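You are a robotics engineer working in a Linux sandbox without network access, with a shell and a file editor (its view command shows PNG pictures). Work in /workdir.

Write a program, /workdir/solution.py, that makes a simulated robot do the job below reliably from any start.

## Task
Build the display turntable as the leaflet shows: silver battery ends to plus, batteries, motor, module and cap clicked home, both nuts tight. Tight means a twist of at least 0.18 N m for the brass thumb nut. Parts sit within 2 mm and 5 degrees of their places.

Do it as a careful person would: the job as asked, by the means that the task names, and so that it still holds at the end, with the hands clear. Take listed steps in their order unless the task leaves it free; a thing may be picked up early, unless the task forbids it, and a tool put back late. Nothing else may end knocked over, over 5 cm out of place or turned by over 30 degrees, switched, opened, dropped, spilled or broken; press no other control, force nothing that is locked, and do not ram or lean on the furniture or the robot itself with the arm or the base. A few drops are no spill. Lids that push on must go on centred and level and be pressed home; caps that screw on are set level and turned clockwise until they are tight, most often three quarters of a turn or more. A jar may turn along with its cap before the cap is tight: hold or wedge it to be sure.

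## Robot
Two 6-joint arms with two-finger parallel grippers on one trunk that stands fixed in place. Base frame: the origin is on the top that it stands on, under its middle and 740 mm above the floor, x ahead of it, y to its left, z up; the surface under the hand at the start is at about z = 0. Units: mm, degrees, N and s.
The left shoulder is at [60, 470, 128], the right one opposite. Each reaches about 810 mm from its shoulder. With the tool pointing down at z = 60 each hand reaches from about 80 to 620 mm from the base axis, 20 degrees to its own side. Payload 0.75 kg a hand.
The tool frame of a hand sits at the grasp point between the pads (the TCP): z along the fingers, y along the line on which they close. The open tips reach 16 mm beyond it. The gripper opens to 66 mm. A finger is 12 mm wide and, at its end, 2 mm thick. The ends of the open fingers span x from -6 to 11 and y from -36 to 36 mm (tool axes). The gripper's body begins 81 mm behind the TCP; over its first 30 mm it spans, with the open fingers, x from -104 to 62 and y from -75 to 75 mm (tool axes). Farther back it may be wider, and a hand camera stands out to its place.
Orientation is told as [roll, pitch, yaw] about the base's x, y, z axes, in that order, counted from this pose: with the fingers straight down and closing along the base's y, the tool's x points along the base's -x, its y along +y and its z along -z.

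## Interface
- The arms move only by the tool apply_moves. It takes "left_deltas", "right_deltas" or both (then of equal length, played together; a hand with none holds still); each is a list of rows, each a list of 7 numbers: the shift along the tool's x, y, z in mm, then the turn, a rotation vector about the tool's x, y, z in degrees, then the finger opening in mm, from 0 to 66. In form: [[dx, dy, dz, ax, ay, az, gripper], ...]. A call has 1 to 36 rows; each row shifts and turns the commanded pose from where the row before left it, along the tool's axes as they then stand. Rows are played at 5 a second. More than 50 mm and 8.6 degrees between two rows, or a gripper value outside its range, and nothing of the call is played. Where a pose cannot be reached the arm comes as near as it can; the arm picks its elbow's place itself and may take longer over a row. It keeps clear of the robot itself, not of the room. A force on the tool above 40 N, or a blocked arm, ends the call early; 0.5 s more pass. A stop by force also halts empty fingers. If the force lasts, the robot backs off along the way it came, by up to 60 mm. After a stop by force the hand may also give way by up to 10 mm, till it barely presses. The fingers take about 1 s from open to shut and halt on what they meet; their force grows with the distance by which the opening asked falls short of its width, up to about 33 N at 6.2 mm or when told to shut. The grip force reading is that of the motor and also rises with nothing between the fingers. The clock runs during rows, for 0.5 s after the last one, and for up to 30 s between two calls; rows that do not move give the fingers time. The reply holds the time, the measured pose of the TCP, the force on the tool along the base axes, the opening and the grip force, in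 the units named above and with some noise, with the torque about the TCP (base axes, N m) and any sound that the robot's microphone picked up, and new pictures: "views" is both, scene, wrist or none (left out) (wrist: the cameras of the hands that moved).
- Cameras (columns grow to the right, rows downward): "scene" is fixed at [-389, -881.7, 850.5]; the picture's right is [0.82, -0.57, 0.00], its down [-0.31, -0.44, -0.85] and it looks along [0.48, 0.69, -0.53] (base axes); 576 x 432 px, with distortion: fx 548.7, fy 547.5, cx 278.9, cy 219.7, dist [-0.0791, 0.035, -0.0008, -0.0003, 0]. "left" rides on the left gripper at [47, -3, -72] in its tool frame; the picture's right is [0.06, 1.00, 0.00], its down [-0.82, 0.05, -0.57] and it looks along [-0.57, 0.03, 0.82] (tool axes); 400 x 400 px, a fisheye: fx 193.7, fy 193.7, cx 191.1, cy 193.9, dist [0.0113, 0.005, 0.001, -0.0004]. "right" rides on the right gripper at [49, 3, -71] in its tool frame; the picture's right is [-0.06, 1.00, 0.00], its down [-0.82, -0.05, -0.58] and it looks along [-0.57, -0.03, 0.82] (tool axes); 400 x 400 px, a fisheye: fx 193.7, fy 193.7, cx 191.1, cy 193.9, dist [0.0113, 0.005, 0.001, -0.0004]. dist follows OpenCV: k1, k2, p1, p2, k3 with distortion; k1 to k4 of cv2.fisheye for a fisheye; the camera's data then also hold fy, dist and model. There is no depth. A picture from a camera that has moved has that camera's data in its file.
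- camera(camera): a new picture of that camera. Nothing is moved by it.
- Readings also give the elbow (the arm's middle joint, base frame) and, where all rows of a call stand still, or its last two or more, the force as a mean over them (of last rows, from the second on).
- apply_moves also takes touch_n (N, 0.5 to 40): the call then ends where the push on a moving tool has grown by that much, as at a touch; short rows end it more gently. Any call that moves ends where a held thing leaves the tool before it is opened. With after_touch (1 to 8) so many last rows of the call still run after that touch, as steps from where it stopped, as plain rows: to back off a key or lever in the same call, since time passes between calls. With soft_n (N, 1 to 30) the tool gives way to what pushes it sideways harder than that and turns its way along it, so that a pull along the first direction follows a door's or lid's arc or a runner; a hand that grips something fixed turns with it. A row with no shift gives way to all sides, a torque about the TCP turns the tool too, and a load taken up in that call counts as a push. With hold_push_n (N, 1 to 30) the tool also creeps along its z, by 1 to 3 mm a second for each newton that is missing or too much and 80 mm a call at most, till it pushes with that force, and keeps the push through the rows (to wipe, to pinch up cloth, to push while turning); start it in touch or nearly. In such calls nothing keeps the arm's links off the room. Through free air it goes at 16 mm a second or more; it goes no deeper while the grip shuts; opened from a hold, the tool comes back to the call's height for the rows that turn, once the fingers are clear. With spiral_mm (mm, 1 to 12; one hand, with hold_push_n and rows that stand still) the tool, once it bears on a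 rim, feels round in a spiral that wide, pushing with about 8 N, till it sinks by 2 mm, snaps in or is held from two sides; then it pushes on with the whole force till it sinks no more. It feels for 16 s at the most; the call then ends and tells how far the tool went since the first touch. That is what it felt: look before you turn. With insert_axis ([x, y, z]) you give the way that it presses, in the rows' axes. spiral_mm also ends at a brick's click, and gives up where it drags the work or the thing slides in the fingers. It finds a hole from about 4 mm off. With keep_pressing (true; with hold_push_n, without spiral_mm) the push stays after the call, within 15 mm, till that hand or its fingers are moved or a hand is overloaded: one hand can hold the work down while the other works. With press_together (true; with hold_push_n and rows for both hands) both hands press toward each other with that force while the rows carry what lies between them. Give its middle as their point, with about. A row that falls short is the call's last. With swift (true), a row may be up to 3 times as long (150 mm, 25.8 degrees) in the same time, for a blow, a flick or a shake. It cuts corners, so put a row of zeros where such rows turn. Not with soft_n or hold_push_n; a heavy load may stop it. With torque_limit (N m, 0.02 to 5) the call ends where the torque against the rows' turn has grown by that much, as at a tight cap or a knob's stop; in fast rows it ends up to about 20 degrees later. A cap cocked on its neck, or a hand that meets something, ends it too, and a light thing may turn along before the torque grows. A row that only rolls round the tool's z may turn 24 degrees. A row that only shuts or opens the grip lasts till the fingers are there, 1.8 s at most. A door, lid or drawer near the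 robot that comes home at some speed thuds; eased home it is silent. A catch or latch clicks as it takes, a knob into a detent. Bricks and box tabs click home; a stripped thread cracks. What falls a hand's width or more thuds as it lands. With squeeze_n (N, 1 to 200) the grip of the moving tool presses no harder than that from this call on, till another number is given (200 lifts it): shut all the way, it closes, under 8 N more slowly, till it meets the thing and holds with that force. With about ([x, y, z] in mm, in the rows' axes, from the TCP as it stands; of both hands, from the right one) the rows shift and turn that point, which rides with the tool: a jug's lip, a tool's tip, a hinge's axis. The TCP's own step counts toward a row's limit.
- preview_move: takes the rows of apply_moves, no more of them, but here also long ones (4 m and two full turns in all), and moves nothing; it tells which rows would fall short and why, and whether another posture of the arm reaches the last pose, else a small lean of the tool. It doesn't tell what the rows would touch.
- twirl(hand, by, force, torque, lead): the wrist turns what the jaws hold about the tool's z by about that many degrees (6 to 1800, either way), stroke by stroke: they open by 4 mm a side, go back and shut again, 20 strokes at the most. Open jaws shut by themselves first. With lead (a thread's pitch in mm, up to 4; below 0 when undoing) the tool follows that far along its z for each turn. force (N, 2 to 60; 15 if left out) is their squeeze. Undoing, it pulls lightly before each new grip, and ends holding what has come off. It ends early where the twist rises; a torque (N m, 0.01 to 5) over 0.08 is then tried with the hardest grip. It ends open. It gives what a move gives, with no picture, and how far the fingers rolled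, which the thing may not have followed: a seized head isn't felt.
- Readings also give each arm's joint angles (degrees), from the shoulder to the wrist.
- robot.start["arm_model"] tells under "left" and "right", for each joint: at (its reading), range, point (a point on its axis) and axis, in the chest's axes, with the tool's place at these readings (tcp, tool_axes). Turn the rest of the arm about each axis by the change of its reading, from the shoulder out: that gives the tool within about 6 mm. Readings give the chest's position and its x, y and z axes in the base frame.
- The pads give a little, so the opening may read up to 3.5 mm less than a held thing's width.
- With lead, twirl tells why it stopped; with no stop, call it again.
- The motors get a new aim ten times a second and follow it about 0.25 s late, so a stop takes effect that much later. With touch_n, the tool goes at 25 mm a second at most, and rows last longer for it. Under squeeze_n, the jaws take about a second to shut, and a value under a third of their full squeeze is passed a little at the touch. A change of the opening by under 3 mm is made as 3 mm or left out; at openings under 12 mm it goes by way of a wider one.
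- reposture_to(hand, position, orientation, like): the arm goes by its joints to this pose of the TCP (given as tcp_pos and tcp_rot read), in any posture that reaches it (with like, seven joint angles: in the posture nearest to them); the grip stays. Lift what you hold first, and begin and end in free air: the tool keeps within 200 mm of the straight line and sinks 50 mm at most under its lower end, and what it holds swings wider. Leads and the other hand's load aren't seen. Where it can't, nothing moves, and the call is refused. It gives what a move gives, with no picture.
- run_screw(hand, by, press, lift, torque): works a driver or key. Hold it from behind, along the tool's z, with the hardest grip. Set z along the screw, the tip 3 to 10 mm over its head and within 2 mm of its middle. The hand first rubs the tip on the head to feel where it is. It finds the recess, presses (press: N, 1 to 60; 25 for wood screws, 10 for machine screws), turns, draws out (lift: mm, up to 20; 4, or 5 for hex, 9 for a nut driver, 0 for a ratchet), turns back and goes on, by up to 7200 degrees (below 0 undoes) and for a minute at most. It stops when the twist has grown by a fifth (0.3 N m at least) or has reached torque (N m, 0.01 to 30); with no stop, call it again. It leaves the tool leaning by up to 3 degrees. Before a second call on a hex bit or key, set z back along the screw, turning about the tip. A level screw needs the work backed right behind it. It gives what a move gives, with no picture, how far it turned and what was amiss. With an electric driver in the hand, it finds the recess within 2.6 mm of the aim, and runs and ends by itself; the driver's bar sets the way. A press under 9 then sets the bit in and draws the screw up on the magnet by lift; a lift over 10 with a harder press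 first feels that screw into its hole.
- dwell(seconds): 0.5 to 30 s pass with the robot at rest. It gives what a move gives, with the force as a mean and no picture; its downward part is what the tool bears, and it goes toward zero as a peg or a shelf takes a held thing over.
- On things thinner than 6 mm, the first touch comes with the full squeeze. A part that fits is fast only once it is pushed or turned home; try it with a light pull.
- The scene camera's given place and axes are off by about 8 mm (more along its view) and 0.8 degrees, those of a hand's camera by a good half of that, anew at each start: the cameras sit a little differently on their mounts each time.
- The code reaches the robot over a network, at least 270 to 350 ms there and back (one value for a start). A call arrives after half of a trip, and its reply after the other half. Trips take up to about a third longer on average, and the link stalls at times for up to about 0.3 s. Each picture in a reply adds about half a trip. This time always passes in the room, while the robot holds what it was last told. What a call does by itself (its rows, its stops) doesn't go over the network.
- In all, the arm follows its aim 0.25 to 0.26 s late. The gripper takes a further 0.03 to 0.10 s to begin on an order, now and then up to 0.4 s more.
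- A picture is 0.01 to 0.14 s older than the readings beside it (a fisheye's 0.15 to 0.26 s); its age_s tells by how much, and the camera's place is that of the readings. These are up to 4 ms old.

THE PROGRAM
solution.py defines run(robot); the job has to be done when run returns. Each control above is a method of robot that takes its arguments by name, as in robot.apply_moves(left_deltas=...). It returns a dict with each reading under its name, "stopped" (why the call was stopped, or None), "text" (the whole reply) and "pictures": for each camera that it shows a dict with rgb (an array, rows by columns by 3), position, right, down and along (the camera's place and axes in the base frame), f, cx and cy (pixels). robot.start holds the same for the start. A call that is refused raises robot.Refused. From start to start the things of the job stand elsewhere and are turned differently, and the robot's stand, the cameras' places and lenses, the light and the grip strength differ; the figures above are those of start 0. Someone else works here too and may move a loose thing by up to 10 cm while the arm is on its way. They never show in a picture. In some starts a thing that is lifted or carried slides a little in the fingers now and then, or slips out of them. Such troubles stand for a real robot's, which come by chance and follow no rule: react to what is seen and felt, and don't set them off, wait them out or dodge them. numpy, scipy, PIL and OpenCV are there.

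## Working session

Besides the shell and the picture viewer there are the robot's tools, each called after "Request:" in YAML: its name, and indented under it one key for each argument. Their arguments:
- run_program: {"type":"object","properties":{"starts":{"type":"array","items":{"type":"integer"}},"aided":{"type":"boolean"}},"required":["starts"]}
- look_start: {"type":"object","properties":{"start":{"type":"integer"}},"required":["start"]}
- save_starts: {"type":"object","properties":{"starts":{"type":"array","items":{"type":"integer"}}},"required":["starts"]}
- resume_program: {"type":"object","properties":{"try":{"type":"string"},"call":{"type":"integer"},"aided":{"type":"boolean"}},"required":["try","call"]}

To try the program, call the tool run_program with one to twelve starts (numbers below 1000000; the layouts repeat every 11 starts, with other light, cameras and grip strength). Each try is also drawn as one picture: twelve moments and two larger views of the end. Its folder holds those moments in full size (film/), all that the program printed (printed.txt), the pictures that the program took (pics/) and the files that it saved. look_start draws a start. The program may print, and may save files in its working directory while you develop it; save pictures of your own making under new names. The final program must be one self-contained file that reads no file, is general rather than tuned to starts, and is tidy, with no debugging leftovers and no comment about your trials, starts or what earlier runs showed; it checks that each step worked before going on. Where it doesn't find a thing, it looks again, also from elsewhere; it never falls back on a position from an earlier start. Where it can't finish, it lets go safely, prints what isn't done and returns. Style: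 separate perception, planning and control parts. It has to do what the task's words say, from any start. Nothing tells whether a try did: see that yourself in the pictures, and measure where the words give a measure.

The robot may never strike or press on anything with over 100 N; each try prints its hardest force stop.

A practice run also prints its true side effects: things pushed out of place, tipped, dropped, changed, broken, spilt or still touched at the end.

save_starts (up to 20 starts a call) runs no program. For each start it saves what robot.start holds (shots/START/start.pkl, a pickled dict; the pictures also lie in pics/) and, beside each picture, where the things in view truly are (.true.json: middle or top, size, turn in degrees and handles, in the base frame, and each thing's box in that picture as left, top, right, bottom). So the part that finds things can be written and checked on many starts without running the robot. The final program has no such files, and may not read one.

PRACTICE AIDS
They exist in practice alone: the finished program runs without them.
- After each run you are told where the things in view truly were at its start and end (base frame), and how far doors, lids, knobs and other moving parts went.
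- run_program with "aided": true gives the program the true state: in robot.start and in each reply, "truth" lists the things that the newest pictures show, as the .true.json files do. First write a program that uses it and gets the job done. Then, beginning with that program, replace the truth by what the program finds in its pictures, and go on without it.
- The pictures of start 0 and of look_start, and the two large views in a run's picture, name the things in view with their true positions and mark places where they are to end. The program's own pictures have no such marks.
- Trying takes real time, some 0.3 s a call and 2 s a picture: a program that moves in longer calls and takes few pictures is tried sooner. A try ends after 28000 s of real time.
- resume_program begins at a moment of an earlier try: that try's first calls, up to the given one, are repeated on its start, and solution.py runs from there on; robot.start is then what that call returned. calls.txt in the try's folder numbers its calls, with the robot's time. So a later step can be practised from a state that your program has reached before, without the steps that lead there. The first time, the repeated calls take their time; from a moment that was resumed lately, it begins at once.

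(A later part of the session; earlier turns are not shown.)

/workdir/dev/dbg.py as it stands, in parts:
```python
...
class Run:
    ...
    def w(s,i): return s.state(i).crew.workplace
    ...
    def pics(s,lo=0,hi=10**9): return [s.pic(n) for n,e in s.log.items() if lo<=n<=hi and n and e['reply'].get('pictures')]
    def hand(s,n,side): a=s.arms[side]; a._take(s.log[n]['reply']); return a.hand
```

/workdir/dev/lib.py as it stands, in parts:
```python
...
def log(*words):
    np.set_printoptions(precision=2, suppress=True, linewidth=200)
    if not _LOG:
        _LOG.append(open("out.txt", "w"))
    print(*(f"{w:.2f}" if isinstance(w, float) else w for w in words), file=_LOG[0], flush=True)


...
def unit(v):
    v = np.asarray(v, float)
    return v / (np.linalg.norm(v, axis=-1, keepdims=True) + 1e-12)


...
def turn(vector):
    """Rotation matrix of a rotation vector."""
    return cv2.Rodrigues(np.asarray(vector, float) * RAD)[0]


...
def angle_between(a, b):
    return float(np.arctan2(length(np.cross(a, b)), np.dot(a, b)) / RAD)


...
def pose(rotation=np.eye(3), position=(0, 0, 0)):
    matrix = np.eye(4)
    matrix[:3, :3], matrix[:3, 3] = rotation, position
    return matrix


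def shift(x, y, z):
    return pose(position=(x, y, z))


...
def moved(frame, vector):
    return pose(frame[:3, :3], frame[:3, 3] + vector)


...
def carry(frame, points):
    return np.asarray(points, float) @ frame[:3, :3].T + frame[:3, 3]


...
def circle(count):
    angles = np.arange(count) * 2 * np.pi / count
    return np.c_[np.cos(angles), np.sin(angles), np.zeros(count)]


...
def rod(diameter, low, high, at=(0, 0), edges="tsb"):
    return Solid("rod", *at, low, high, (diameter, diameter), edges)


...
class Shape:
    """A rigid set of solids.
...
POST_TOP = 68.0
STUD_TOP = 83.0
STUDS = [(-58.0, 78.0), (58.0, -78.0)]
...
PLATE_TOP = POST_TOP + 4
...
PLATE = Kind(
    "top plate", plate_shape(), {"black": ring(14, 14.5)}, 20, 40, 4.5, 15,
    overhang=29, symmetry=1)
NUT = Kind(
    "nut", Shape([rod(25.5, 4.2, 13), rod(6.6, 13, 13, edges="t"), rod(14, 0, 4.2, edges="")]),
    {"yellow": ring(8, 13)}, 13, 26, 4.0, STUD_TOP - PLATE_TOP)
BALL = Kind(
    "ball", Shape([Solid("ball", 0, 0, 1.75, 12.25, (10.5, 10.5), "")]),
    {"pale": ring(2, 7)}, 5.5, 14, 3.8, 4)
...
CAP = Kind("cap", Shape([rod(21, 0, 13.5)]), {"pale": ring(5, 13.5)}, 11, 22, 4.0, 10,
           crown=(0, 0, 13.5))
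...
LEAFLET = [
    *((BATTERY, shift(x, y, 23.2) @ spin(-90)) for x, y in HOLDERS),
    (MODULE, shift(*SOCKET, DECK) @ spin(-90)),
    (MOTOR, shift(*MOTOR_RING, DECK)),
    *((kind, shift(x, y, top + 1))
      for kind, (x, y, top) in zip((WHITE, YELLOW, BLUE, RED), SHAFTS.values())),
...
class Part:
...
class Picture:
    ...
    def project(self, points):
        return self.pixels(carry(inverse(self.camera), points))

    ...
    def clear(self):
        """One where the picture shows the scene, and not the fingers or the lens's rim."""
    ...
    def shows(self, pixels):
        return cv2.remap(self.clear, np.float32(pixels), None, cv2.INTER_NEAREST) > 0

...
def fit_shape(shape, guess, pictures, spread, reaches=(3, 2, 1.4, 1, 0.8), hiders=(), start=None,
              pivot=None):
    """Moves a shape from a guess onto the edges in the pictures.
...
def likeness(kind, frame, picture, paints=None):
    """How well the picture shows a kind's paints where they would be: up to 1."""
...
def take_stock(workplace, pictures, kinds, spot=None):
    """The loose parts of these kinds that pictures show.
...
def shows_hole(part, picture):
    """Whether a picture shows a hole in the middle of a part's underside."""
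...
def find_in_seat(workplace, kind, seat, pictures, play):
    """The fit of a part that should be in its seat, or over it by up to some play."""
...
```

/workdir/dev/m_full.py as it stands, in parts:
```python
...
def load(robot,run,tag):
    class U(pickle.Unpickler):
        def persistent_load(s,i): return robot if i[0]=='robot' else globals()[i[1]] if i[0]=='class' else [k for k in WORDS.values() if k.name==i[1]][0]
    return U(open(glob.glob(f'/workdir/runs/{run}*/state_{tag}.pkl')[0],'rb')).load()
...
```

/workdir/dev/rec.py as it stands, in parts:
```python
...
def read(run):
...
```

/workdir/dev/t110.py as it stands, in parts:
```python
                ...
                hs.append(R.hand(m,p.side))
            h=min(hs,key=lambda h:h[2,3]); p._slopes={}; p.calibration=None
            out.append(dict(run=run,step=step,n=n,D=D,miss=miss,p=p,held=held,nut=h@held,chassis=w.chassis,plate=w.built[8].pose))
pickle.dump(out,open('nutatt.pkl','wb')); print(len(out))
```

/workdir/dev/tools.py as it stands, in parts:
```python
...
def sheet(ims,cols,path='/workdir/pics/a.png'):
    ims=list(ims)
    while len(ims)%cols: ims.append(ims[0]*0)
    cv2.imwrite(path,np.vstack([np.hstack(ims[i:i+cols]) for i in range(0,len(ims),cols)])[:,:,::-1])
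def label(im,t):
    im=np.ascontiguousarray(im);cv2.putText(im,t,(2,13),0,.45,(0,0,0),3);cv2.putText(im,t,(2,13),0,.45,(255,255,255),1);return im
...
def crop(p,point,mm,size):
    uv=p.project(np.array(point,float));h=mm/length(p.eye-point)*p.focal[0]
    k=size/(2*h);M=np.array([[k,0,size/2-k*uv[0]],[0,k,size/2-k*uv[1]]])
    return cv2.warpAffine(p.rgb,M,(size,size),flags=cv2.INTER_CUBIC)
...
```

```bash
cd /workdir/dev && python3 - <<'EOF'
import glob,re,collections,numpy as np
S=collections.defaultdict(list)
for f in sorted(glob.glob('/workdir/runs/03[68]*/out.txt')):
    for l in open(f):
        if l.startswith('STEP'): k=l.split()[2]
        if l.startswith('  seated'):
            v=np.array(re.findall(r'\[([^\]]*)\]',l)[0].split(),float); a=l.split(']')[1].split()
            if len(a)==3: S[k].append((round(float(a[0])*float(a[1]),2),float(a[0]),f.split('/')[-2][-2:],v))
for k,v in S.items():
    v.sort(key=lambda x:x[0]); print(k,len(v),[x[:3] for x in v[:7]])
    g=np.array([x[3] for x in v if x[0]>.25]); print('     max',abs(g).max(0).round(1),'zmin/max',g[:,2].min(),g[:,2].max())
EOF
```

```text
battery 44 [(0.52, 0.52, '40'), (0.56, 0.56, '22'), (0.56, 0.56, '24'), (0.56, 0.56, '35'), (0.56, 0.56, '40'), (0.57, 0.57, '38'), (0.58, 0.58, '23')]
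     max [1.  0.4 1.6 0.  3.3 1.2] zmin/max -1.42 1.64
module 21 [(0.52, 0.66, '37'), (0.64, 0.64, '40'), (0.65, 0.65, '22'), (0.65, 0.65, '41'), (0.66, 0.66, '23'), (0.67, 0.67, '24'), (0.67, 0.67, '34')]
     max [1.  0.5 1.9 2.  1.9 0.7] zmin/max -1.92 0.45
motor 24 [(0.09, 0.33, '43'), (0.11, 0.4, '43'), (0.12, 0.43, '43'), (0.52, 0.67, '32'), (0.52, 0.63, '36'), (0.58, 0.66, '22'), (0.6, 0.66, '25')]
     max [1.4 1.8 1.5 5.  4.4 0. ] zmin/max -1.47 0.68
white 21 [(0.71, 0.71, '38'), (0.73, 0.73, '23'), (0.73, 0.73, '28'), (0.73, 0.73, '29'), (0.73, 0.73, '39'), (0.73, 0.73, '40'), (0.74, 0.74, '24')]
     max [0.4 0.5 0.9 0.5 0.8 0. ] zmin/max -0.91 0.36
yellow 21 [(0.64, 0.64, '38'), (0.64, 0.64, '41'), (0.65, 0.65, '29'), (0.65, 0.65, '43'), (0.66, 0.66, '22'), (0.66, 0.66, '27'), (0.67, 0.67, '30')]
     max [0.6 0.4 1.3 1.4 1.2 0. ] zmin/max -1.27 0.43
blue 21 [(0.47, 0.47, '30'), (0.48, 0.48, '41'), (0.5, 0.5, '34'), (0.52, 0.52, '23'), (0.53, 0.53, '40'), (0.54, 0.54, '42'), (0.55, 0.55, '29')]
     max [0.5 0.5 1.8 3.1 2.5 0. ] zmin/max -1.8 -0.61
red 21 [(0.48, 0.48, '24'), (0.51, 0.51, '28'), (0.51, 0.51, '39'), (0.52, 0.52, '27'), (0.53, 0.53, '35'), (0.55, 0.55, '38'), (0.56, 0.56, '23')]
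     max [0.6 0.5 1.8 1.8 2.3 0. ] zmin/max -1.82 0.19
top 18 [(0.63, 0.63, '39'), (0.66, 0.66, '36'), (0.67, 0.67, '40'), (0.68, 0.68, '34'), (0.69, 0.69, '24'), (0.69, 0.69, '35'), (0.69, 0.69, '42')]
     max [1.3 1.2 0.7 0.4 0.5 0.7] zmin/max -0.67 0.31
nut 118 [(0.04, 0.09, '36'), (0.04, 0.11, '43'), (0.05, 0.09, '43'), (0.06, 0.12, '43'), (0.07, 0.09, '36'), (0.07, 0.09, '36'), (0.08, 0.11, '36')]
     max [ 1.9  1.4  8.8  6.2 10.6  0. ] zmin/max -4.29 8.77
ball 48 [(0.33, 0.33, '39'), (0.36, 0.39, '42'), (0.4, 0.4, '23'), (0.41, 0.41, '24'), (0.44, 0.48, '37'), (0.45, 0.45, '27'), (0.45, 0.46, '38')]
     max [2.8 3.  4.2 0.  0.  0. ] zmin/max -4.25 4.24
platter 15 [(0.71, 0.71, '34'), (0.71, 0.71, '41'), (0.72, 0.72, '40'), (0.73, 0.73, '22'), (0.73, 0.73, '23'), (0.74, 0.74, '24'), (0.74, 0.74, '30')]
     max [1.  1.3 1.5 1.  1.1 2.6] zmin/max -0.35 1.48
cap 19 [(0.12, 0.2, '33'), (0.14, 0.2, '33'), (0.17, 0.23, '33'), (0.62, 0.62, '24'), (0.68, 0.68, '38'), (0.69, 0.69, '30'), (0.69, 0.69, '34')]
     max [2.  1.4 4.9 5.7 5.9 0. ] zmin/max -0.81 4.88
```

```bash
cd /workdir/dev && cat > t112.py <<'EOF'
from dbg import *
import re
lib.log=lambda *a:None
ims=[]
for d in sorted(glob.glob('/workdir/runs/038_start*')):
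    run=d.split('/')[-1]; T=open(d+'/out.txt').read()
    if 'STEP 12 ' not in T: continue
    n=int(T.split('STEP 12 ball call ')[1].split()[0]); R=Run(run,n-12,n); w=R.w(12); P=R.pics()[-2:]; w.built.pop()
    s=run[-2:]
    for k in (11,12,13):
        seat=LEAFLET[k][1]; f=find_in_seat(w,BALL,seat,P,0); lk=max(likeness(BALL,f.pose,p) for p in P)
        s+=f' | {f.score:.2f} {lk:.2f} {f.points}'
        if len(ims)<24: ims+=[crop(p,carry(w.chassis@seat,7*Z),18,200) for p in P]
    print(s)
sheet(ims,6)
EOF
python3 t112.py
```

```text
33 | 0.57 1.00 64 | 0.53 0.76 64 | 0.43 0.85 32
34 | 0.60 1.00 64 | 0.37 0.83 58 | 0.37 0.97 58
35 | 0.46 1.00 64 | 0.78 0.88 10 | 0.44 1.00 64
37 | 0.48 0.92 64 | 0.45 0.84 59 | 0.49 1.00 64
38 | 0.46 0.97 40 | 0.50 1.00 64 | 0.44 0.57 43
39 | 0.33 1.00 64 | 0.45 0.94 58 | 0.53 0.99 64
40 | 0.47 1.00 64 | 0.44 0.67 42 | 0.47 0.72 38
41 | 0.62 1.00 64 | 0.35 0.69 52 | 0.43 0.82 37
42 | 0.39 0.91 64 | 0.45 0.77 64 | 0.36 0.98 64
```

View /workdir/pics/a.png

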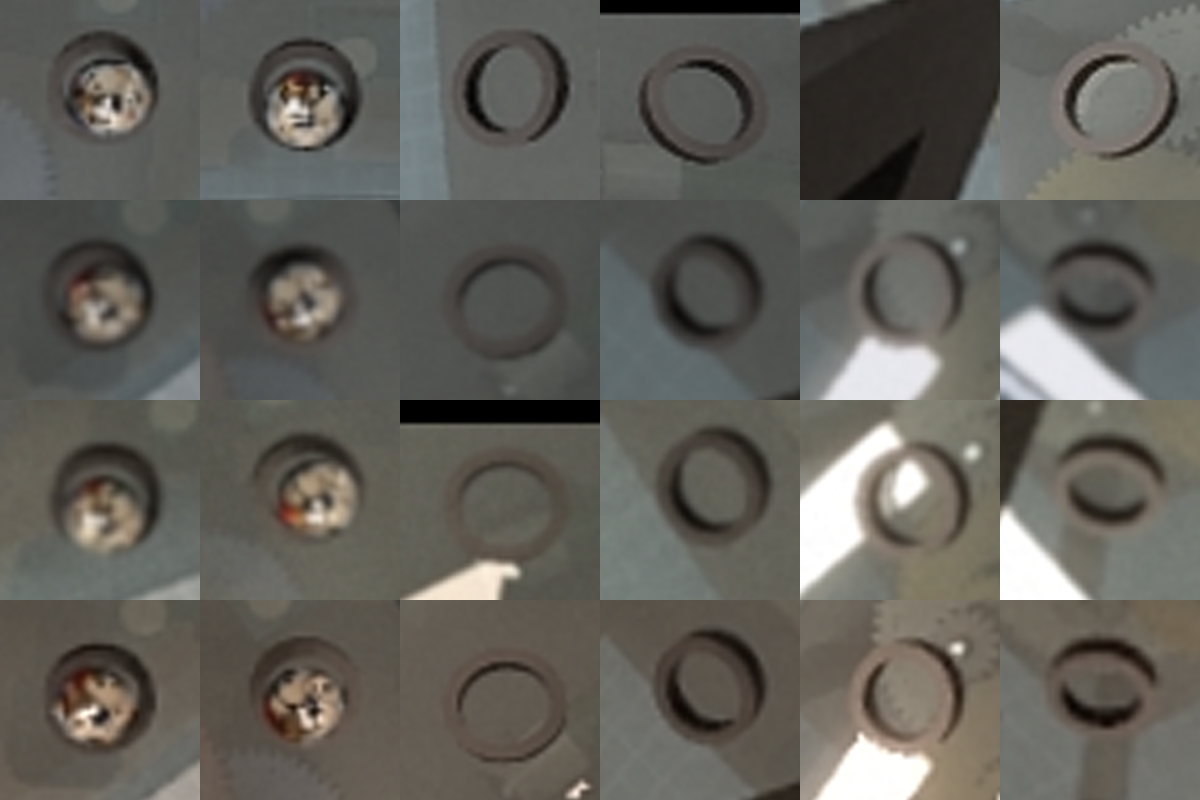

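```bash
cd /workdir/dev && cat > t113.py <<'EOF'
from dbg import *
import re
lib.log=lambda *a:None
def mot(point,p):
    px=p.project(point+np.vstack([r*circle(12) for r in (1,2.2,3.4)]))[None]
    g=cv2.remap(p.rgb,np.float32(px),None,cv2.INTER_LINEAR).mean(-1)
    return np.log(g+8).std() if p.shows(px).all() else np.nan
for d in sorted(glob.glob('/workdir/runs/03[68]_start*')):
    run=d.split('/')[-1]; T=open(d+'/out.txt').read()
    if 'STEP 14 ' not in T: continue
    s=run[-2:]
    for st in (12,13,14):
        n=int(re.search(f'STEP {st} \\w+ call (\\d+)',T)[1]); R=Run(run,n-12,n); w=R.w(st); P=R.pics()[-2:]
        for k in (11,12,13):
            if k<st-1: continue
            v=[mot(carry(w.chassis@LEAFLET[k][1],7*Z),p) for p in P]
            s+=(' B' if k==st-1 else ' e')+'/'.join(f'{x:.2f}' for x in v)
    print(s)
EOF
python3 t113.py
```

```text
22 B0.26/0.29 e0.01/0.01 e0.17/0.02 B0.18/0.28 e0.30/nan B0.23/0.30
23 B0.19/0.28 e0.02/0.04 e0.06/nan B0.35/0.29 e0.20/0.24 B0.29/0.28
24 B0.27/0.30 e0.02/0.41 e0.05/0.21 B0.26/0.25 e0.25/0.04 B0.21/0.21
27 B0.28/0.32 e0.01/nan enan/nan B0.27/0.29 e0.29/0.09 B0.28/0.27
29 B0.32/0.38 e0.17/nan e0.49/0.10 B0.34/0.35 e0.40/nan B0.38/0.39
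30 B0.22/0.28 e0.01/0.01 e0.07/0.02 B0.32/0.26 enan/0.33 B0.21/0.23
31 B0.36/0.38 e0.01/0.02 e0.06/nan B0.26/0.28 e0.30/0.22 B0.26/0.31
33 B0.33/0.42 e0.05/0.01 enan/0.04 B0.32/0.35 e0.50/0.41 B0.38/0.35
34 B0.21/0.22 e0.01/0.08 e0.05/0.11 B0.24/0.28 e0.29/0.08 B0.16/0.23
35 B0.25/0.26 e0.02/0.30 e0.25/0.27 B0.22/0.26 e0.19/0.01 B0.16/0.20
37 B0.32/0.28 e0.01/0.29 e0.05/0.30 B0.33/0.40 e0.31/0.01 B0.31/0.31
38 B0.29/0.30 e0.31/0.10 e0.13/0.31 B0.21/0.27 e0.18/0.02 B0.25/0.22
39 B0.28/0.28 e0.01/0.20 e0.02/0.02 B0.28/0.25 e0.28/nan B0.23/0.24
40 B0.27/0.26 e0.02/0.19 e0.06/0.21 B0.27/0.25 enan/0.21 B0.21/0.21
41 B0.28/0.19 e0.01/0.18 e0.12/0.18 B0.21/0.23 enan/0.19 B0.22/0.25
42 B0.32/0.35 e0.01/0.02 e0.14/0.02 B0.36/0.34 enan/0.42 B0.27/0.37
```

```bash
cd /workdir && python3 - <<'EOF'
import glob,re,collections
for f in sorted(glob.glob('/workdir/runs/0[23]*/out.txt')):
    r=f.split('/')[-2]
    if int(r[:3])<29: continue
    s='';k=''
    for l in open(f):
        if l.startswith('STEP'): k=l.split()[2]
        if 'SLID' in l: s+=f' slid:{k}'
        if l.startswith('LOST'): s+=f' LOST:{k}'
        if '!!' in l and ('left the' in l or 'slip' in l or 'leaves' in l): s+=f' [{k} {l[5:90].strip()}]'
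    if s: print(r,s[:330])
EOF
ls runs/038_start34*; grep -il "slip\|slid" runs/038_start34*/*.txt runs/038_start34*/*.json 2>/dev/null
```

```text
030_start17  slid:red slid:red
032_start13  slid:motor slid:white slid:white
032_start14  slid:yellow slid:top slid:nut
032_start15  slid:nut
032_start17  slid:top slid:ball slid:ball slid:ball slid:ball slid:ball slid:ball slid:ball slid:ball slid:ball slid:ball slid:ball slid:ball
035_start18  slid:white slid:yellow slid:ball
035_start19  slid:white slid:ball slid:ball slid:ball slid:ball slid:ball slid:ball slid:ball slid:ball slid:ball slid:ball slid:ball slid:ball slid:ball slid:ball slid:ball slid:ball slid:ball slid:ball slid:ball slid:ball slid:ball slid:ball slid:ball slid:ball slid:ball slid:ball slid:ball slid:ball slid:ball slid:ball slid:ball slid:bal
035_start20  slid:ball slid:ball slid:ball slid:ball slid:ball slid:ball slid:ball slid:ball slid:ball slid:ball slid:ball slid:ball slid:ball slid:ball slid:ball slid:ball slid:ball slid:ball slid:ball slid:ball slid:ball slid:ball slid:ball slid:ball slid:ball slid:ball slid:ball slid:ball slid:ball slid:ball slid:ball slid:ball slid:ball
036_start22  slid:cap
036_start25  slid:red slid:top [top 944 ['heard: thud', 'stopped in row 27 (left hand): the held thing left the tool; the] LOST:top
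036_start27  [platter 1278 ['stopped in row 6 (right hand): the held thing left the tool; the commanded pos] LOST:platter
036_start28  slid:top [top 919 ['stopped in row 6 (left hand): the held thing left the tool; the commanded pose] LOST:top slid:top
036_start29  slid:motor
038_start34  [top 549 ['heard: thud', 'stopped in row 6 (left hand): the held thing left the tool; the] LOST:top slid:cap
038_start40  slid:cap
038_start42  slid:nut [platter 893 ['stopped in row 7 (right hand): the held thing left the tool; the commanded pose] LOST:platter
calls.txt
film
film.png
log.pkl
out.txt
pics
printed.txt
solution.py
state_0.pkl
state_1.pkl
state_10.pkl
state_11.pkl
state_12.pkl
state_13.pkl
state_14.pkl
state_15.pkl
state_2.pkl
state_3.pkl
state_4.pkl
state_5.pkl
state_6.pkl
state_7.pkl
state_8.pkl
state_9.pkl
runs/038_start34/out.txt
```

```bash
cd /workdir/dev && cat > t114.py <<'EOF'
from dbg import *
import re
vals=[]
def lg(*a):
    if a[0]=='  hole': vals.append(a[1]/a[2][1])
lib.log=lg
ims=[]
rev=shift(0,0,CAP.height)@pose(turn(X*180))
for d in sorted(glob.glob('/workdir/runs/03[68]_start*')):
    run=d.split('/')[-1]; T=open(d+'/out.txt').read()
    if 'STEP 15 ' not in T: continue
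    n=int(re.search('STEP 15 \\w+ call (\\d+)',T)[1]); R=Run(run,n,n+(200 if run[-2:] in('22','33') else 30)); w=R.w(15); P=R.pics()
    P=[(a,b) for a,b in zip(P,P[1:]) if a.fingers.opening>60 and b.fingers.opening>60 and b.n-a.n<8]
    for ps in P[:(4 if run[-2:] in('22','33') else 1)]:
        spot=ps[0].hand[:3,3]*(X+Y)+10*Z
        f=[x for x in take_stock(w,list(ps),[CAP],spot) if x.kind is CAP]
        if not f: print(run,'none'); continue
        b=max(f,key=lambda x:x.score); vals.clear()
        [shows_hole(Part(CAP,b.pose@rev),p) for p in ps]
        print(run[-2:],ps[0].n,round(b.score,2),np.round(vals,2),[t['tilt'] for t in ps[0].truth or [] if 'cap' in t['name']])
        ims+=[label(crop(p,b.middle,18,160),run[-2:]) for p in ps]
sheet(ims,10)
EOF
python3 t114.py
```

```text
036_start22 none
22 1676 0.43 [1.04 1.65] [90]
22 1677 0.46 [1.14 0.83] [90]
22 1681 0.42 [1.74 1.13] [90]
036_start23 none
036_start24 none
036_start27 none
036_start29 none
036_start30 none
038_start33 none
33 1208 0.49 [1.11 1.06] [90]
33 1209 0.45 [1.08 0.86] [90]
33 1234 0.55 [0.9  0.18] [180]
038_start34 none
038_start35 none
038_start37 none
038_start38 none
038_start39 none
038_start40 none
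038_start41 none
038_start42 none
```

View /workdir/pics/a.png

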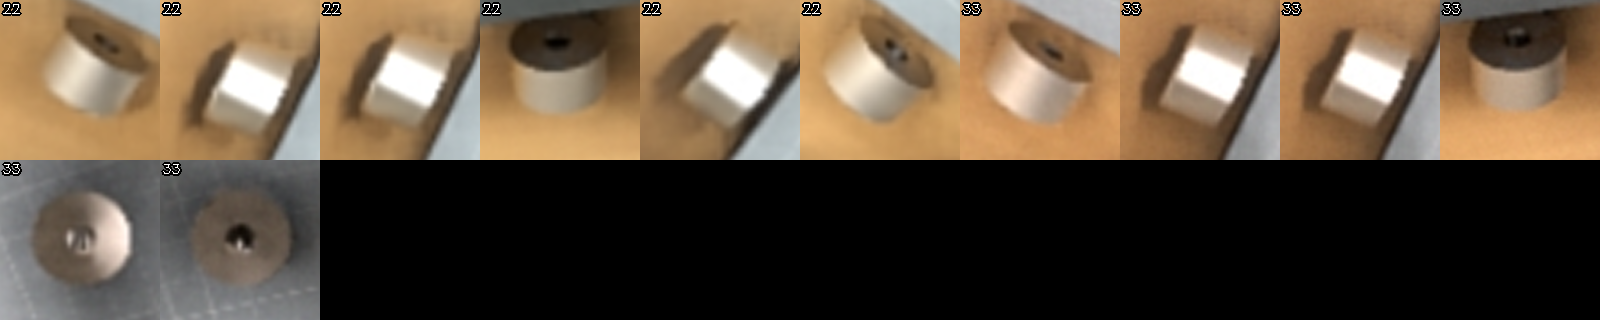

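```bash
cd /workdir/dev && sed -i "s/spot=ps\[0\].hand\[:3,3\]\*(X+Y)+10\*Z/spot=w.candidates(CAP)[0].middle/; s/R=Run(run,n,n+/R=Run(run,n+1,n+/; s/P\[:(4 if run\[-2:\] in('22','33') else 1)\]/P[:1]/" t114.py && python3 t114.py
```

```text
22 1676 0.43 [1.04 1.65] [90]
23 982 0.66 [1.   0.93] [0]
24 1015 0.48 [0.98 0.97] [36]
27 1332 0.63 [0.99 0.99] [37]
29 1024 0.65 [0.96 1.06] [0]
30 1220 0.75 [1.   1.04] [0]
33 1208 0.49 [1.11 1.06] [90]
34 1017 0.66 [0.99 1.  ] [0]
35 993 0.5 [0.99 0.99] [38]
37 918 0.66 [1.01 0.98] [0]
38 1064 0.63 [1.01 0.99] [36]
39 1331 0.72 [1.   0.99] [0]
40 951 0.6 [0.99 0.96] [0]
41 1159 0.75 [1.03 1.04] [0]
42 974 0.66 [0.99 0.86] [0]
```

View /workdir/pics/a.png

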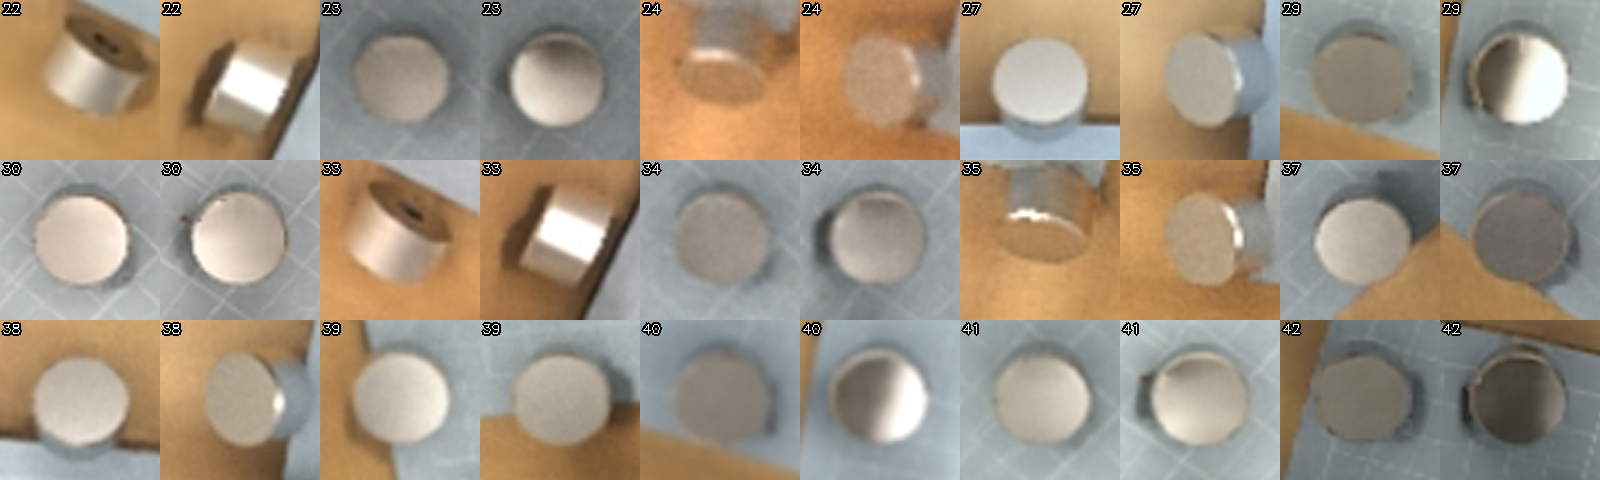

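```bash
cd /workdir && grep -H "  hole" runs/0[23]*/out.txt | cut -c1-90; cat dev/ed.py; cat dev/simall.sh; sed -n 1,200p dev/sim.py
```

```text
runs/036_start22/out.txt:  hole 3.1380208 [32.09 33.64 38.77]
runs/036_start22/out.txt:  hole 2.4160156 [34.24 36.11 41.65]
runs/036_start22/out.txt:  hole 2.6516926 [27.69 29.84 34.76]
runs/036_start22/out.txt:  hole 4.6796875 [31.6 35.1 39.2]
runs/036_start22/out.txt:  hole 84.21354 [83.94 86.81 91.52]
runs/036_start22/out.txt:  hole 77.8125 [76.35 77.74 83.42]
runs/038_start33/out.txt:  hole 5.309896 [30.12 32.62 39.09]
runs/038_start40/out.txt:  hole 159.23438 [152.89 159.29 162.01]
runs/038_start40/out.txt:  hole 142.5 [143.13 145.23 146.18]
def sub(path, old, new, count=1):
    path='/workdir/src/'+path+'.py' if '/' not in path else path
    s=open(path).read()
    assert s.count(old)>=1, (path, old)
    assert count!=1 or s.count(old)==1, (path, old, s.count(old))
    open(path,'w').write(s.replace(old,new))
def block(path, start, end, new):
    """replaces from `start` up to (not including) `end`"""
    path='/workdir/src/'+path+'.py' if '/' not in path else path
    s=open(path).read()
    assert s.count(start)==1, (start, s.count(start))
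    i=s.index(start); j=len(s) if end is None else s.index(end,i+len(start))
    open(path,'w').write(s[:i]+new+s[j:])
#!/bin/bash
export OMP_NUM_THREADS=1 OPENBLAS_NUM_THREADS=1
timeout 560 python3 sim.py "range(0,11,2)" $1 > s0.txt 2>&1 &
timeout 560 python3 sim.py "range(1,11,2)" $1 > s1.txt 2>&1; wait; cat s0.txt s1.txt | grep -av '^ *$' | cut -c1-330
"""kinematic dry run of the Builder: python3 sim.py LAYOUTS [seed] ; seed>0 displaces parts at random"""
import sys,pickle,time,lib
from lib import *
np.set_printoptions(precision=0,suppress=True,linewidth=200)
KINDS={k.name:k for k,_ in LEAFLET}
OUT=[]; V='-v' in sys.argv
def log(*a):
    if a[0]=='PLAN':
        if V or a[3]>4: OUT.append(f"{a[1]}:{a[2][0]}{a[3]:.0f}"+(f"/{a[4][0]:.0f}" if a[4] else '')+(f"w{a[4][1]:.0f}" if a[4] and a[4][1]!=KINDS[a[1]].width else '')+(f"->{a[5][0][:2]}" if a[5] else ''))
    elif a[0] in('TROUBLE','  tight travel','  no view'): OUT.append('\n  !'+' '.join(f'{x:.0f}' if isinstance(x,float) else str(x) for x in a)+'\n  ')
lib.log=log; lib.print=lambda *a:None
class Fake:
    def __init__(s,start): s.start=start
    class Refused(Exception): pass
class Pic:
    def __init__(s,arm): s.hand=arm.hand
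B=[None]; WORST=[0,'']; ROWS=[0]
def settle(arm,aim):
    arm.aim=aim; arm.joints=aim-arm.chain.dead_band(aim)[0]; arm.width=max(arm.opening,arm.span if arm.load else getattr(arm,'between',0) if arm.opening==0 else 0)
def _send(s,steps,aim,look=False,**o): ROWS[0]+=len(steps)+4; settle(s,aim)
Arm._send=_send; Arm.picture=lambda s:Pic(s)
def reposture(s,j): settle(s,np.array(j)); s.knows_aim=True
Arm.reposture=reposture
def body(s,f):
    W=carry(f,[(-6,89,-74),(-6,-89,-74),(-19,0,-70),(43,0,-119)])-s.chain.shoulder*(X+Y)
    return np.linalg.norm(np.maximum(np.c_[np.hypot(W[:,0],W[:,1])-110,W[:,2]-103],0),axis=1).min()<5
Arm.meets_own_body=body
def put(s,frame):
    q=s.solve(frame,s.joints)
    if q is None: raise Stopped('out of reach')
    settle(s,s.chain.holding(q))
def descend(s,goal,point,height,**o): height=max(height,0); put(s,moved(goal,height*Z)); ROWS[0]+=40; return height
Arm.descend=descend; Arm.align=lambda s,goal,point: put(s,goal)
def push(s,goal,point,limit): s.heard='snap'
Arm.push=push
_follow=Arm.follow
def follow(s,way,opening=None,look=False):
    for q in way:
        if body(s,s.calibration.hand(q)): OUT.append(f'\n  !body {s.calibration.hand(q)[:3,3]}\n  '); break
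    return _follow(s,way,opening,look)
Arm.follow=follow
lib.track=lambda part,pic,**k: True; lib.find_grasp=lambda k,e,p:e; lib.find_slide=lambda *a:None; lib.refit_chassis=lambda w,*a:Fit(w.chassis,1,None,300)
lib.find_in_seat=lambda w,k,seat,p,play: Fit(w.chassis@seat,1,None,100); lib.square_turn=lambda s,g,p: spin(RNG.uniform(0,90)); lib.shows_hole=lambda part,p: part.pose[:3,2]@TRUE[0]>0
TRUE=[None]
def inspect(s,arm,part):
    s.crew.close_views(arm,part.position+part.kind.height*Z,part.kind.viewing_distance)
    if 20<tilt_of(part.pose)<40 and getattr(part,'first',None) is None: part.pose=shift(*part.position[:2],s.workplace.floor(part.position))
    if 97<tilt_of(part.pose)<106 and part.score==1: part.pose=moved(pose(turn_between(part.pose[:3,2],part.pose[:3,2]*(X+Y))@part.pose[:3,:3],part.position),-0.5*Z)
    if part.has_tumbled and part.kind is CAP: TRUE[0]=part.pose[:3,2]; s._tell_ends(arm,part,[None])
    return part
Scout.inspect=inspect
_pick=Handler.pick
def pick(s,arm,part,grip): arm.between=part.kind.span(grip); _pick(s,arm,part,grip)
Handler.pick=pick
def drive(s):
    s.scout.seat_error(s.arm,NUT,s.seat); s.come_down(6,150); s.arm.roll(300); s.arm.rise(20); s.come_down(.3,30); s.arm.rise(20); return True
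NutDriver.drive=drive
def survey(s): raise Trouble('survey')
def go(n,seed):
    global RNG; RNG=np.random.default_rng(seed*100+n)
    C,parts=pickle.load(open('/workdir/dev/layouts.pkl','rb'))[n]
    b=Builder(Fake(pickle.load(open(f'/workdir/shots/{n}/start.pkl','rb')))); w=b.crew.workplace=Workplace(C)
    w.loose=[Part(KINDS[k],f) for k,f in parts]
    for p in w.loose: p.first=1
    if seed:
        for i in RNG.permutation(16)[:8]:
            p=w.loose[i]
            for _ in range(30):
                c=p.position+RNG.uniform(40,100)*circle(360)[RNG.integers(360)]; fl=w.floor(c+p.kind.radius*circle(16)); c[2]=fl[0]
                f=shift(*c)@spin(RNG.uniform(0,360)); sk=carry(f,p.kind.shape.skin)
                if np.ptp(fl)==0 and all(w.could_lie_at(x) for x in sk[::3]) and w.room(np.vstack([sk,c+7*Z]),p).min()>10 and min(length((c-a.chain.shoulder)[:2]) for a in b.crew.arms)<560: p.pose=f; break
    if '-t' in sys.argv:
        for p in w.loose:
            if p.kind in (MODULE,NUT,CAP,MOTOR) and tilt_of(p.pose)<5:
                p.pose=shift(*p.position[:2],w.floor(p.position))@spin(RNG.uniform(0,360))@p.kind.tipped(RNG.choice([90,180] if p.kind is not MOTOR else [90]),RNG.choice([0,90]) if p.kind is MODULE else 0)
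    for a in b.crew.arms: a.reposture(a.solve(rest_pose(a)))
    OUT.clear(); ROWS[0]=0; t=time.time(); fails=[]
    Scout.survey=survey
    for kind,seat in LEAFLET:
        try: b.install(kind,seat)
        except Trouble as e:
            OUT.append(f'\n  FAIL {kind.name} {[p.position for p in w.candidates(kind)]} {e}\n  '); c=w.candidates(kind)
            if c: w.forget(c[0])
            w.built.append(Part(kind,C@seat))
            for a in b.crew.arms: a.load=None
    b.withdraw()
    o=[]; 
    for x in OUT:
        if x not in o: o.append(x)
    print(n,seed,f'{time.time()-t:.0f}s rows {ROWS[0]}',' '.join(o).replace('\n   \n','\n'),flush=True)
if __name__=='__main__':
    for n in eval(sys.argv[1]):
        go(n,int(sys.argv[2]) if len(sys.argv)>2 and sys.argv[2][0]!='-' else 0)
```

```bash
cd /workdir/dev && cat > t115.py <<'EOF'
from dbg import *
A=pickle.load(open('nutatt.pkl','rb'))
POST=Shape([rod(11.75,POST_TOP,POST_TOP,edges='t'),rod(6,PLATE_TOP,STUD_TOP,edges='ts')],spacing=0.6)
res={}
for a in A:
    p=a['p']; hid=[(NUT.shape,p.hand@a['held'])]
    o=unit((a['nut'][:3,3]-(60,470 if p.side=='left' else -470,0))*(X+Y)); ax=np.array([o,np.cross(Z,o)])
    s=f"{a['run'][9:]} {a['step']:2} {p.side[0]} lean{angle_between(p.hand[:3,2],-Z):3.0f} D{a['D']:5.1f}"
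    for sz in (0.01,0.3,1.5):
        g=fit_shape(PLATE.shape,a['plate'],[p],(2,2,sz,.1,.1,1),hiders=hid); dz=(g.pose-a['plate'])[2,3]
        place=moved(a['chassis']@shift(*STUDS[a['step']-9],0),dz*Z)
        f=max((fit_shape(POST,place,[p],(2,2,.1,.01,.01,.01),(2.5,2,1.4,1,.8),hiders=hid,start=place@shift(x,y,0)) for x,y in((0,0),(1.5,0),(-1.5,0),(0,1.5),(0,-1.5))),key=lambda f:f.score)
        d=ax@(a['nut']-f.pose)[:3,3]; s+=f" | dz{dz:5.1f} {d[0]:5.1f}{d[1]:5.1f}"
        if a['D']<6.9 and f.score>.33: res.setdefault(sz,[]).append(d)
    print(s,f'{f.score:.2f}', 'FAIL'*(a['D']>6.9))
for k,v in res.items(): print(k,np.mean(v,0),np.std(v,0))
EOF
python3 t115.py | sort -k4,4 -k5,5n | cut -c1-130
```

```text
1.5 [0.43 0.07] [0.59 0.24]
0.3 [0.4  0.06] [0.64 0.23]
0.01 [0.4  0.05] [0.71 0.23]
37  9 l lean  0 D  5.5 | dz  0.0   0.1 -0.0 | dz  0.2   0.1 -0.0 | dz  0.7   0.3  0.0 0.69 
42  9 l lean  0 D  4.4 | dz  0.0   0.4 -0.3 | dz  0.6   0.6 -0.3 | dz  2.1   1.2 -0.2 0.51 
22  9 l lean  1 D  5.2 | dz  0.0  -0.1  0.2 | dz  0.2   0.0  0.2 | dz  0.5   0.1  0.2 0.61 
29  9 l lean  1 D  5.8 | dz -0.0   0.5  0.1 | dz -0.0   0.5  0.1 | dz -0.1   0.5  0.1 0.76 
30  9 l lean  1 D  5.0 | dz  0.0   0.6 -0.1 | dz  0.2   0.7 -0.1 | dz  0.6   0.8 -0.1 0.47 
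31  9 l lean  1 D  5.7 | dz  0.0   0.2 -0.2 | dz  0.2   0.3 -0.2 | dz  0.6   0.4 -0.2 0.78 
33  9 l lean  1 D  6.2 | dz  0.0  -0.1  0.1 | dz  0.4   0.0  0.0 | dz  1.1   0.2  0.0 0.80 
36  9 l lean  1 D  5.9 | dz -0.0  -0.3  0.4 | dz -0.0  -0.3  0.4 | dz -0.1  -0.4  0.4 0.68 
38  9 l lean  1 D  5.7 | dz  0.0  -0.4  0.1 | dz  0.3  -0.3  0.2 | dz  1.0  -0.0  0.2 0.60 
40  9 l lean  1 D  5.2 | dz  0.0   1.0  0.4 | dz  0.3   1.1  0.4 | dz  1.4   1.5  0.5 0.68 
41  9 l lean  1 D  5.1 | dz  0.0   0.1  0.3 | dz  0.2   0.2  0.4 | dz  0.5   0.3  0.4 0.63 
41  9 l lean  1 D  8.7 | dz  0.0   0.4  1.0 | dz  0.2   0.4  1.0 | dz  0.4   0.5  1.0 0.61 FAIL
43  9 l lean  1 D  8.0 | dz  0.0  -1.8 -2.9 | dz  0.4  -1.6 -2.9 | dz  1.1  -1.4 -2.9 0.53 FAIL
43  9 l lean  1 D  8.3 | dz  0.0   1.8 -0.7 | dz  0.5   1.8 -0.7 | dz  1.2   2.1 -0.6 0.61 FAIL
43  9 l lean  1 D  8.4 | dz  0.0   0.7 -1.6 | dz  0.3   0.8 -1.6 | dz  1.5   1.1 -1.6 0.56 FAIL
43 10 r lean  1 D  2.3 | dz  0.0  -0.9 -0.2 | dz  0.1  -0.9 -0.2 | dz  0.4  -0.8 -0.2 0.72 
27  9 l lean  2 D  5.3 | dz  0.0  -0.3  0.0 | dz  0.6  -0.1  0.0 | dz  1.4   0.1  0.1 0.79 
39  9 l lean  2 D  4.8 | dz  0.0  -0.0  0.0 | dz  0.3   0.1  0.0 | dz  0.7   0.2  0.0 0.80 
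39 10 r lean  2 D  6.0 | dz -0.0   0.0  0.0 | dz -0.2  -0.0  0.1 | dz -0.4  -0.1  0.1 0.44 
39 10 r lean  2 D  9.1 | dz -0.0   1.5 -0.2 | dz -0.1   1.4 -0.2 | dz -0.3   1.4 -0.2 0.53 FAIL
43  9 l lean  2 D  8.7 | dz  0.0  -0.5 -1.2 | dz  0.4  -0.4 -1.2 | dz  1.1  -0.2 -1.2 0.65 FAIL
43  9 r lean  2 D  6.4 | dz -0.0  -0.2  0.4 | dz -0.0  -0.2  0.4 | dz -0.0  -0.2  0.4 0.36 
43  9 r lean  2 D 21.3 | dz  0.0  -2.1 -3.1 | dz  0.1  -2.1 -3.1 | dz  0.1  -2.1 -3.1 0.30 FAIL
36 10 r lean  6 D  7.5 | dz -0.0  -0.2 -1.4 | dz  0.8   0.0 -1.4 | dz  2.6   0.5 -1.6 0.63 FAIL
23  9 l lean  7 D  6.0 | dz  0.0  -0.7  0.4 | dz  0.7  -0.4  0.4 | dz  1.8   0.0  0.4 0.39 
22 10 l lean  8 D  5.0 | dz -0.0   1.2  0.1 | dz -0.5   1.1  0.1 | dz -1.0   0.9  0.1 0.52 
27 10 r lean  8 D  5.1 | dz -0.0   0.4 -0.1 | dz -0.1   0.4 -0.1 | dz -0.2   0.3 -0.0 0.48 
29 10 l lean  8 D  5.2 | dz -0.0   1.1 -0.0 | dz -0.2   1.0 -0.0 | dz -0.4   1.0 -0.0 0.56 
30 10 l lean  8 D  5.8 | dz -0.0   0.2 -0.2 | dz -0.3   0.0 -0.2 | dz -0.7  -0.2 -0.2 0.39 
34  9 l lean  8 D  6.4 | dz  0.0  -0.3  0.2 | dz  0.4  -0.2  0.3 | dz  1.1   0.1  0.3 0.53 
38 10 r lean  8 D  4.9 | dz -0.0   0.9 -0.4 | dz -0.3   0.8 -0.4 | dz -0.6   0.7 -0.4 0.40 
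40 10 l lean  8 D  4.7 | dz -0.0   0.7 -0.1 | dz -0.3   0.6 -0.2 | dz -0.7   0.4 -0.2 0.37 
41 10 l lean  8 D  5.5 | dz -0.0   0.3  0.1 | dz -0.5   0.1  0.1 | dz -1.0  -0.2  0.1 0.51 
27 10 r lean  9 D  8.8 | dz  0.0  -0.6  1.1 | dz  0.0  -0.5  1.1 | dz  0.2  -0.5  1.1 0.53 FAIL
33 10 l lean  9 D  4.9 | dz -0.0   0.8 -0.0 | dz -0.2   0.7 -0.0 | dz -0.5   0.6  0.0 0.50 
41 10 l lean  9 D  8.3 | dz -0.0   1.3 -0.3 | dz -0.4   1.1 -0.3 | dz -0.9   0.9 -0.3 0.47 FAIL
34 10 l lean 14 D  4.9 | dz -0.0   1.2 -0.0 | dz -0.6   0.8 -0.1 | dz -1.1   0.6 -0.1 0.41 
23 10 l lean 15 D  7.6 | dz -0.0   0.9  1.9 | dz -0.5   0.6  1.9 | dz -1.7   0.0  1.8 0.42 FAIL
37 10 l lean 15 D  5.0 | dz -0.0   1.0 -0.2 | dz -0.4   0.8 -0.2 | dz -0.9   0.6 -0.3 0.56 
35 10 r lean 16 D  5.3 | dz  0.0   0.8 -0.4 | dz  0.3   0.9 -0.4 | dz  0.6   1.1 -0.4 0.30 
24  9 r lean 21 D  4.7 | dz  0.0   2.1 -0.7 | dz  0.1   2.2 -0.7 | dz  0.2   2.2 -0.7 0.23 
24  9 r lean 22 D  8.6 | dz  0.0   1.8  0.2 | dz  0.2   1.9  0.2 | dz  0.4   2.0  0.2 0.18 FAIL
42 10 l lean 22 D  4.2 | dz -0.0   1.9  0.3 | dz -0.2   1.8  0.3 | dz -0.4   1.6  0.3 0.48 
31 10 l lean 23 D  5.1 | dz -0.0   1.3  0.5 | dz -0.3   1.2  0.5 | dz -0.7   0.9  0.6 0.46 
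42 10 l lean 23 D  9.7 | dz -0.0   0.3 -0.1 | dz -0.3   0.1 -0.1 | dz -0.6  -0.1 -0.2 0.47 FAIL
35  9 l lean 27 D  4.9 | dz -0.0  -0.1 -0.1 | dz -0.1  -0.1 -0.1 | dz -0.2  -0.1 -0.1 0.00 
24 10 l lean 28 D  4.5 | dz -0.0   2.1 -0.1 | dz -0.1   2.0 -0.1 | dz -0.4   1.9 -0.0 0.45 
```

```bash
cd /workdir/dev && sed -i "s/h=min(hs,key=lambda h:h\[2,3\]);/lo=int(np.argmin([h[2,3] for h in hs])); h=hs[lo]; path=[x@held for x in hs[:lo+1]];/; s/nut=h@held,/nut=h@held,path=path,/" t110.py && python3 t110.py && cat > t116.py <<'EOF'
from dbg import *
A=pickle.load(open('nutatt.pkl','rb'))
POST=Shape([rod(11.75,POST_TOP,POST_TOP,edges='t'),rod(6,PLATE_TOP,STUD_TOP,edges='ts')],spacing=0.6)
for a in A:
    p=a['p']; hid=[(NUT.shape,p.hand@a['held'])]
    o=unit((a['nut'][:3,3]-(60,470 if p.side=='left' else -470,0))*(X+Y)); ax=np.array([o,np.cross(Z,o),Z])
    ln=angle_between(p.hand[:3,2],-Z)
    if ln<7.5: continue
    s=f"{a['run'][9:]} {a['step']:2} {p.side[0]} lean{ln:3.0f} D{a['D']:5.1f}"
    place=a['chassis']@shift(*STUDS[a['step']-9],0)
    f=max((fit_shape(POST,place,[p],(2,2,.1,.01,.01,.01),(2.5,2,1.4,1,.8),hiders=hid,start=place@shift(x,y,0)) for x,y in((0,0),(1.5,0),(-1.5,0),(0,1.5),(0,-1.5))),key=lambda f:f.score)
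    for q in a['path'][-5:]:
        d=ax@(q-f.pose)[:3,3]; s+=f" | {d[2]-72:4.1f}:{d[0]:4.1f}"
    print(s,f'{f.score:.2f}', 'FAIL'*(a['D']>6.9))
EOF
python3 t116.py | sort -k5,5n | cut -c1-130
```

```text
47
22 10 l lean  8 D  5.0 |  9.2: 1.4 |  7.2: 0.7 |  4.5: 1.2 |  4.5: 1.2 |  4.5: 1.2 0.50 
27 10 r lean  8 D  5.1 | 10.6:-0.3 |  8.9:-0.7 |  8.9:-0.6 |  7.2: 0.2 |  4.9: 0.4 0.48 
29 10 l lean  8 D  5.2 |  7.0: 0.6 |  5.0: 1.0 |  5.0: 1.1 |  5.0: 1.1 |  5.0: 1.1 0.55 
30 10 l lean  8 D  5.8 | 10.0:-0.3 |  8.4: 0.2 |  5.6: 0.2 |  5.6: 0.2 |  5.5: 0.2 0.38 
34  9 l lean  8 D  6.4 | 13.1:-0.8 | 10.8:-0.5 |  8.7:-0.1 |  6.9:-0.3 |  6.8:-0.3 0.53 
38 10 r lean  8 D  4.9 | 11.4: 0.4 |  9.2:-0.1 |  7.9: 0.9 |  6.2: 1.2 |  4.6: 0.9 0.40 
40 10 l lean  8 D  4.7 |  6.3: 0.2 |  4.6: 0.6 |  4.5: 0.6 |  4.4: 0.6 |  4.4: 0.7 0.36 
41 10 l lean  8 D  5.5 | 11.5: 0.3 | 10.6: 0.2 |  8.5: 0.1 |  7.1: 0.3 |  4.8: 0.3 0.51 
27 10 r lean  9 D  8.8 | 15.1:-0.9 | 12.2:-1.6 | 11.2:-1.1 |  9.5:-0.7 |  8.8:-0.6 0.53 FAIL
33 10 l lean  9 D  4.9 | 12.7: 0.9 | 10.7: 1.1 |  9.5: 1.5 |  8.2: 1.7 |  4.7: 0.8 0.51 
41 10 l lean  9 D  8.3 | 12.3: 1.1 | 11.9: 1.1 | 11.2: 1.7 |  8.4: 1.4 |  8.0: 1.3 0.47 FAIL
34 10 l lean 14 D  4.9 |  9.5: 0.7 |  7.0: 0.7 |  5.4: 1.0 |  4.4: 1.1 |  4.3: 1.1 0.40 
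23 10 l lean 15 D  7.6 | 17.0: 2.7 | 13.9: 2.1 | 10.7: 0.9 |  7.7: 0.4 |  7.6: 0.9 0.42 FAIL
37 10 l lean 15 D  5.0 | 10.6: 1.3 |  8.4: 0.9 |  6.2: 0.9 |  4.7: 1.0 |  4.6: 1.0 0.55 
35 10 r lean 16 D  5.3 | 11.6:-0.4 |  9.6: 0.2 |  8.6: 0.7 |  5.7: 0.8 |  5.6: 0.8 0.30 
24  9 r lean 21 D  4.7 |  8.9: 1.6 |  6.3: 2.2 |  5.9: 2.1 |  4.9: 2.0 |  4.8: 2.1 0.24 
24  9 r lean 22 D  8.6 | 12.8: 0.1 | 11.8: 0.2 | 10.9: 0.5 |  9.4: 0.7 |  8.8: 1.8 0.18 FAIL
42 10 l lean 22 D  4.2 | 12.3: 0.8 |  9.6: 0.9 |  7.8: 0.5 |  7.1: 1.5 |  3.8: 1.9 0.48 
31 10 l lean 23 D  5.1 | 10.1:-0.6 |  9.1:-0.7 |  8.4: 0.4 |  6.5: 0.6 |  5.1: 1.3 0.45 
42 10 l lean 23 D  9.7 | 19.2: 0.9 | 17.4: 1.2 | 14.8: 1.4 | 12.7: 1.0 |  9.4: 0.3 0.47 FAIL
35  9 l lean 27 D  4.9 | 13.2: 0.3 | 12.1: 0.1 | 10.4:-0.2 |  8.2:-0.2 |  4.9:-0.1 0.00 
24 10 l lean 28 D  4.5 |  8.6: 0.5 |  6.9: 1.5 |  6.4: 1.6 |  4.5: 2.0 |  4.5: 2.1 0.45 
```

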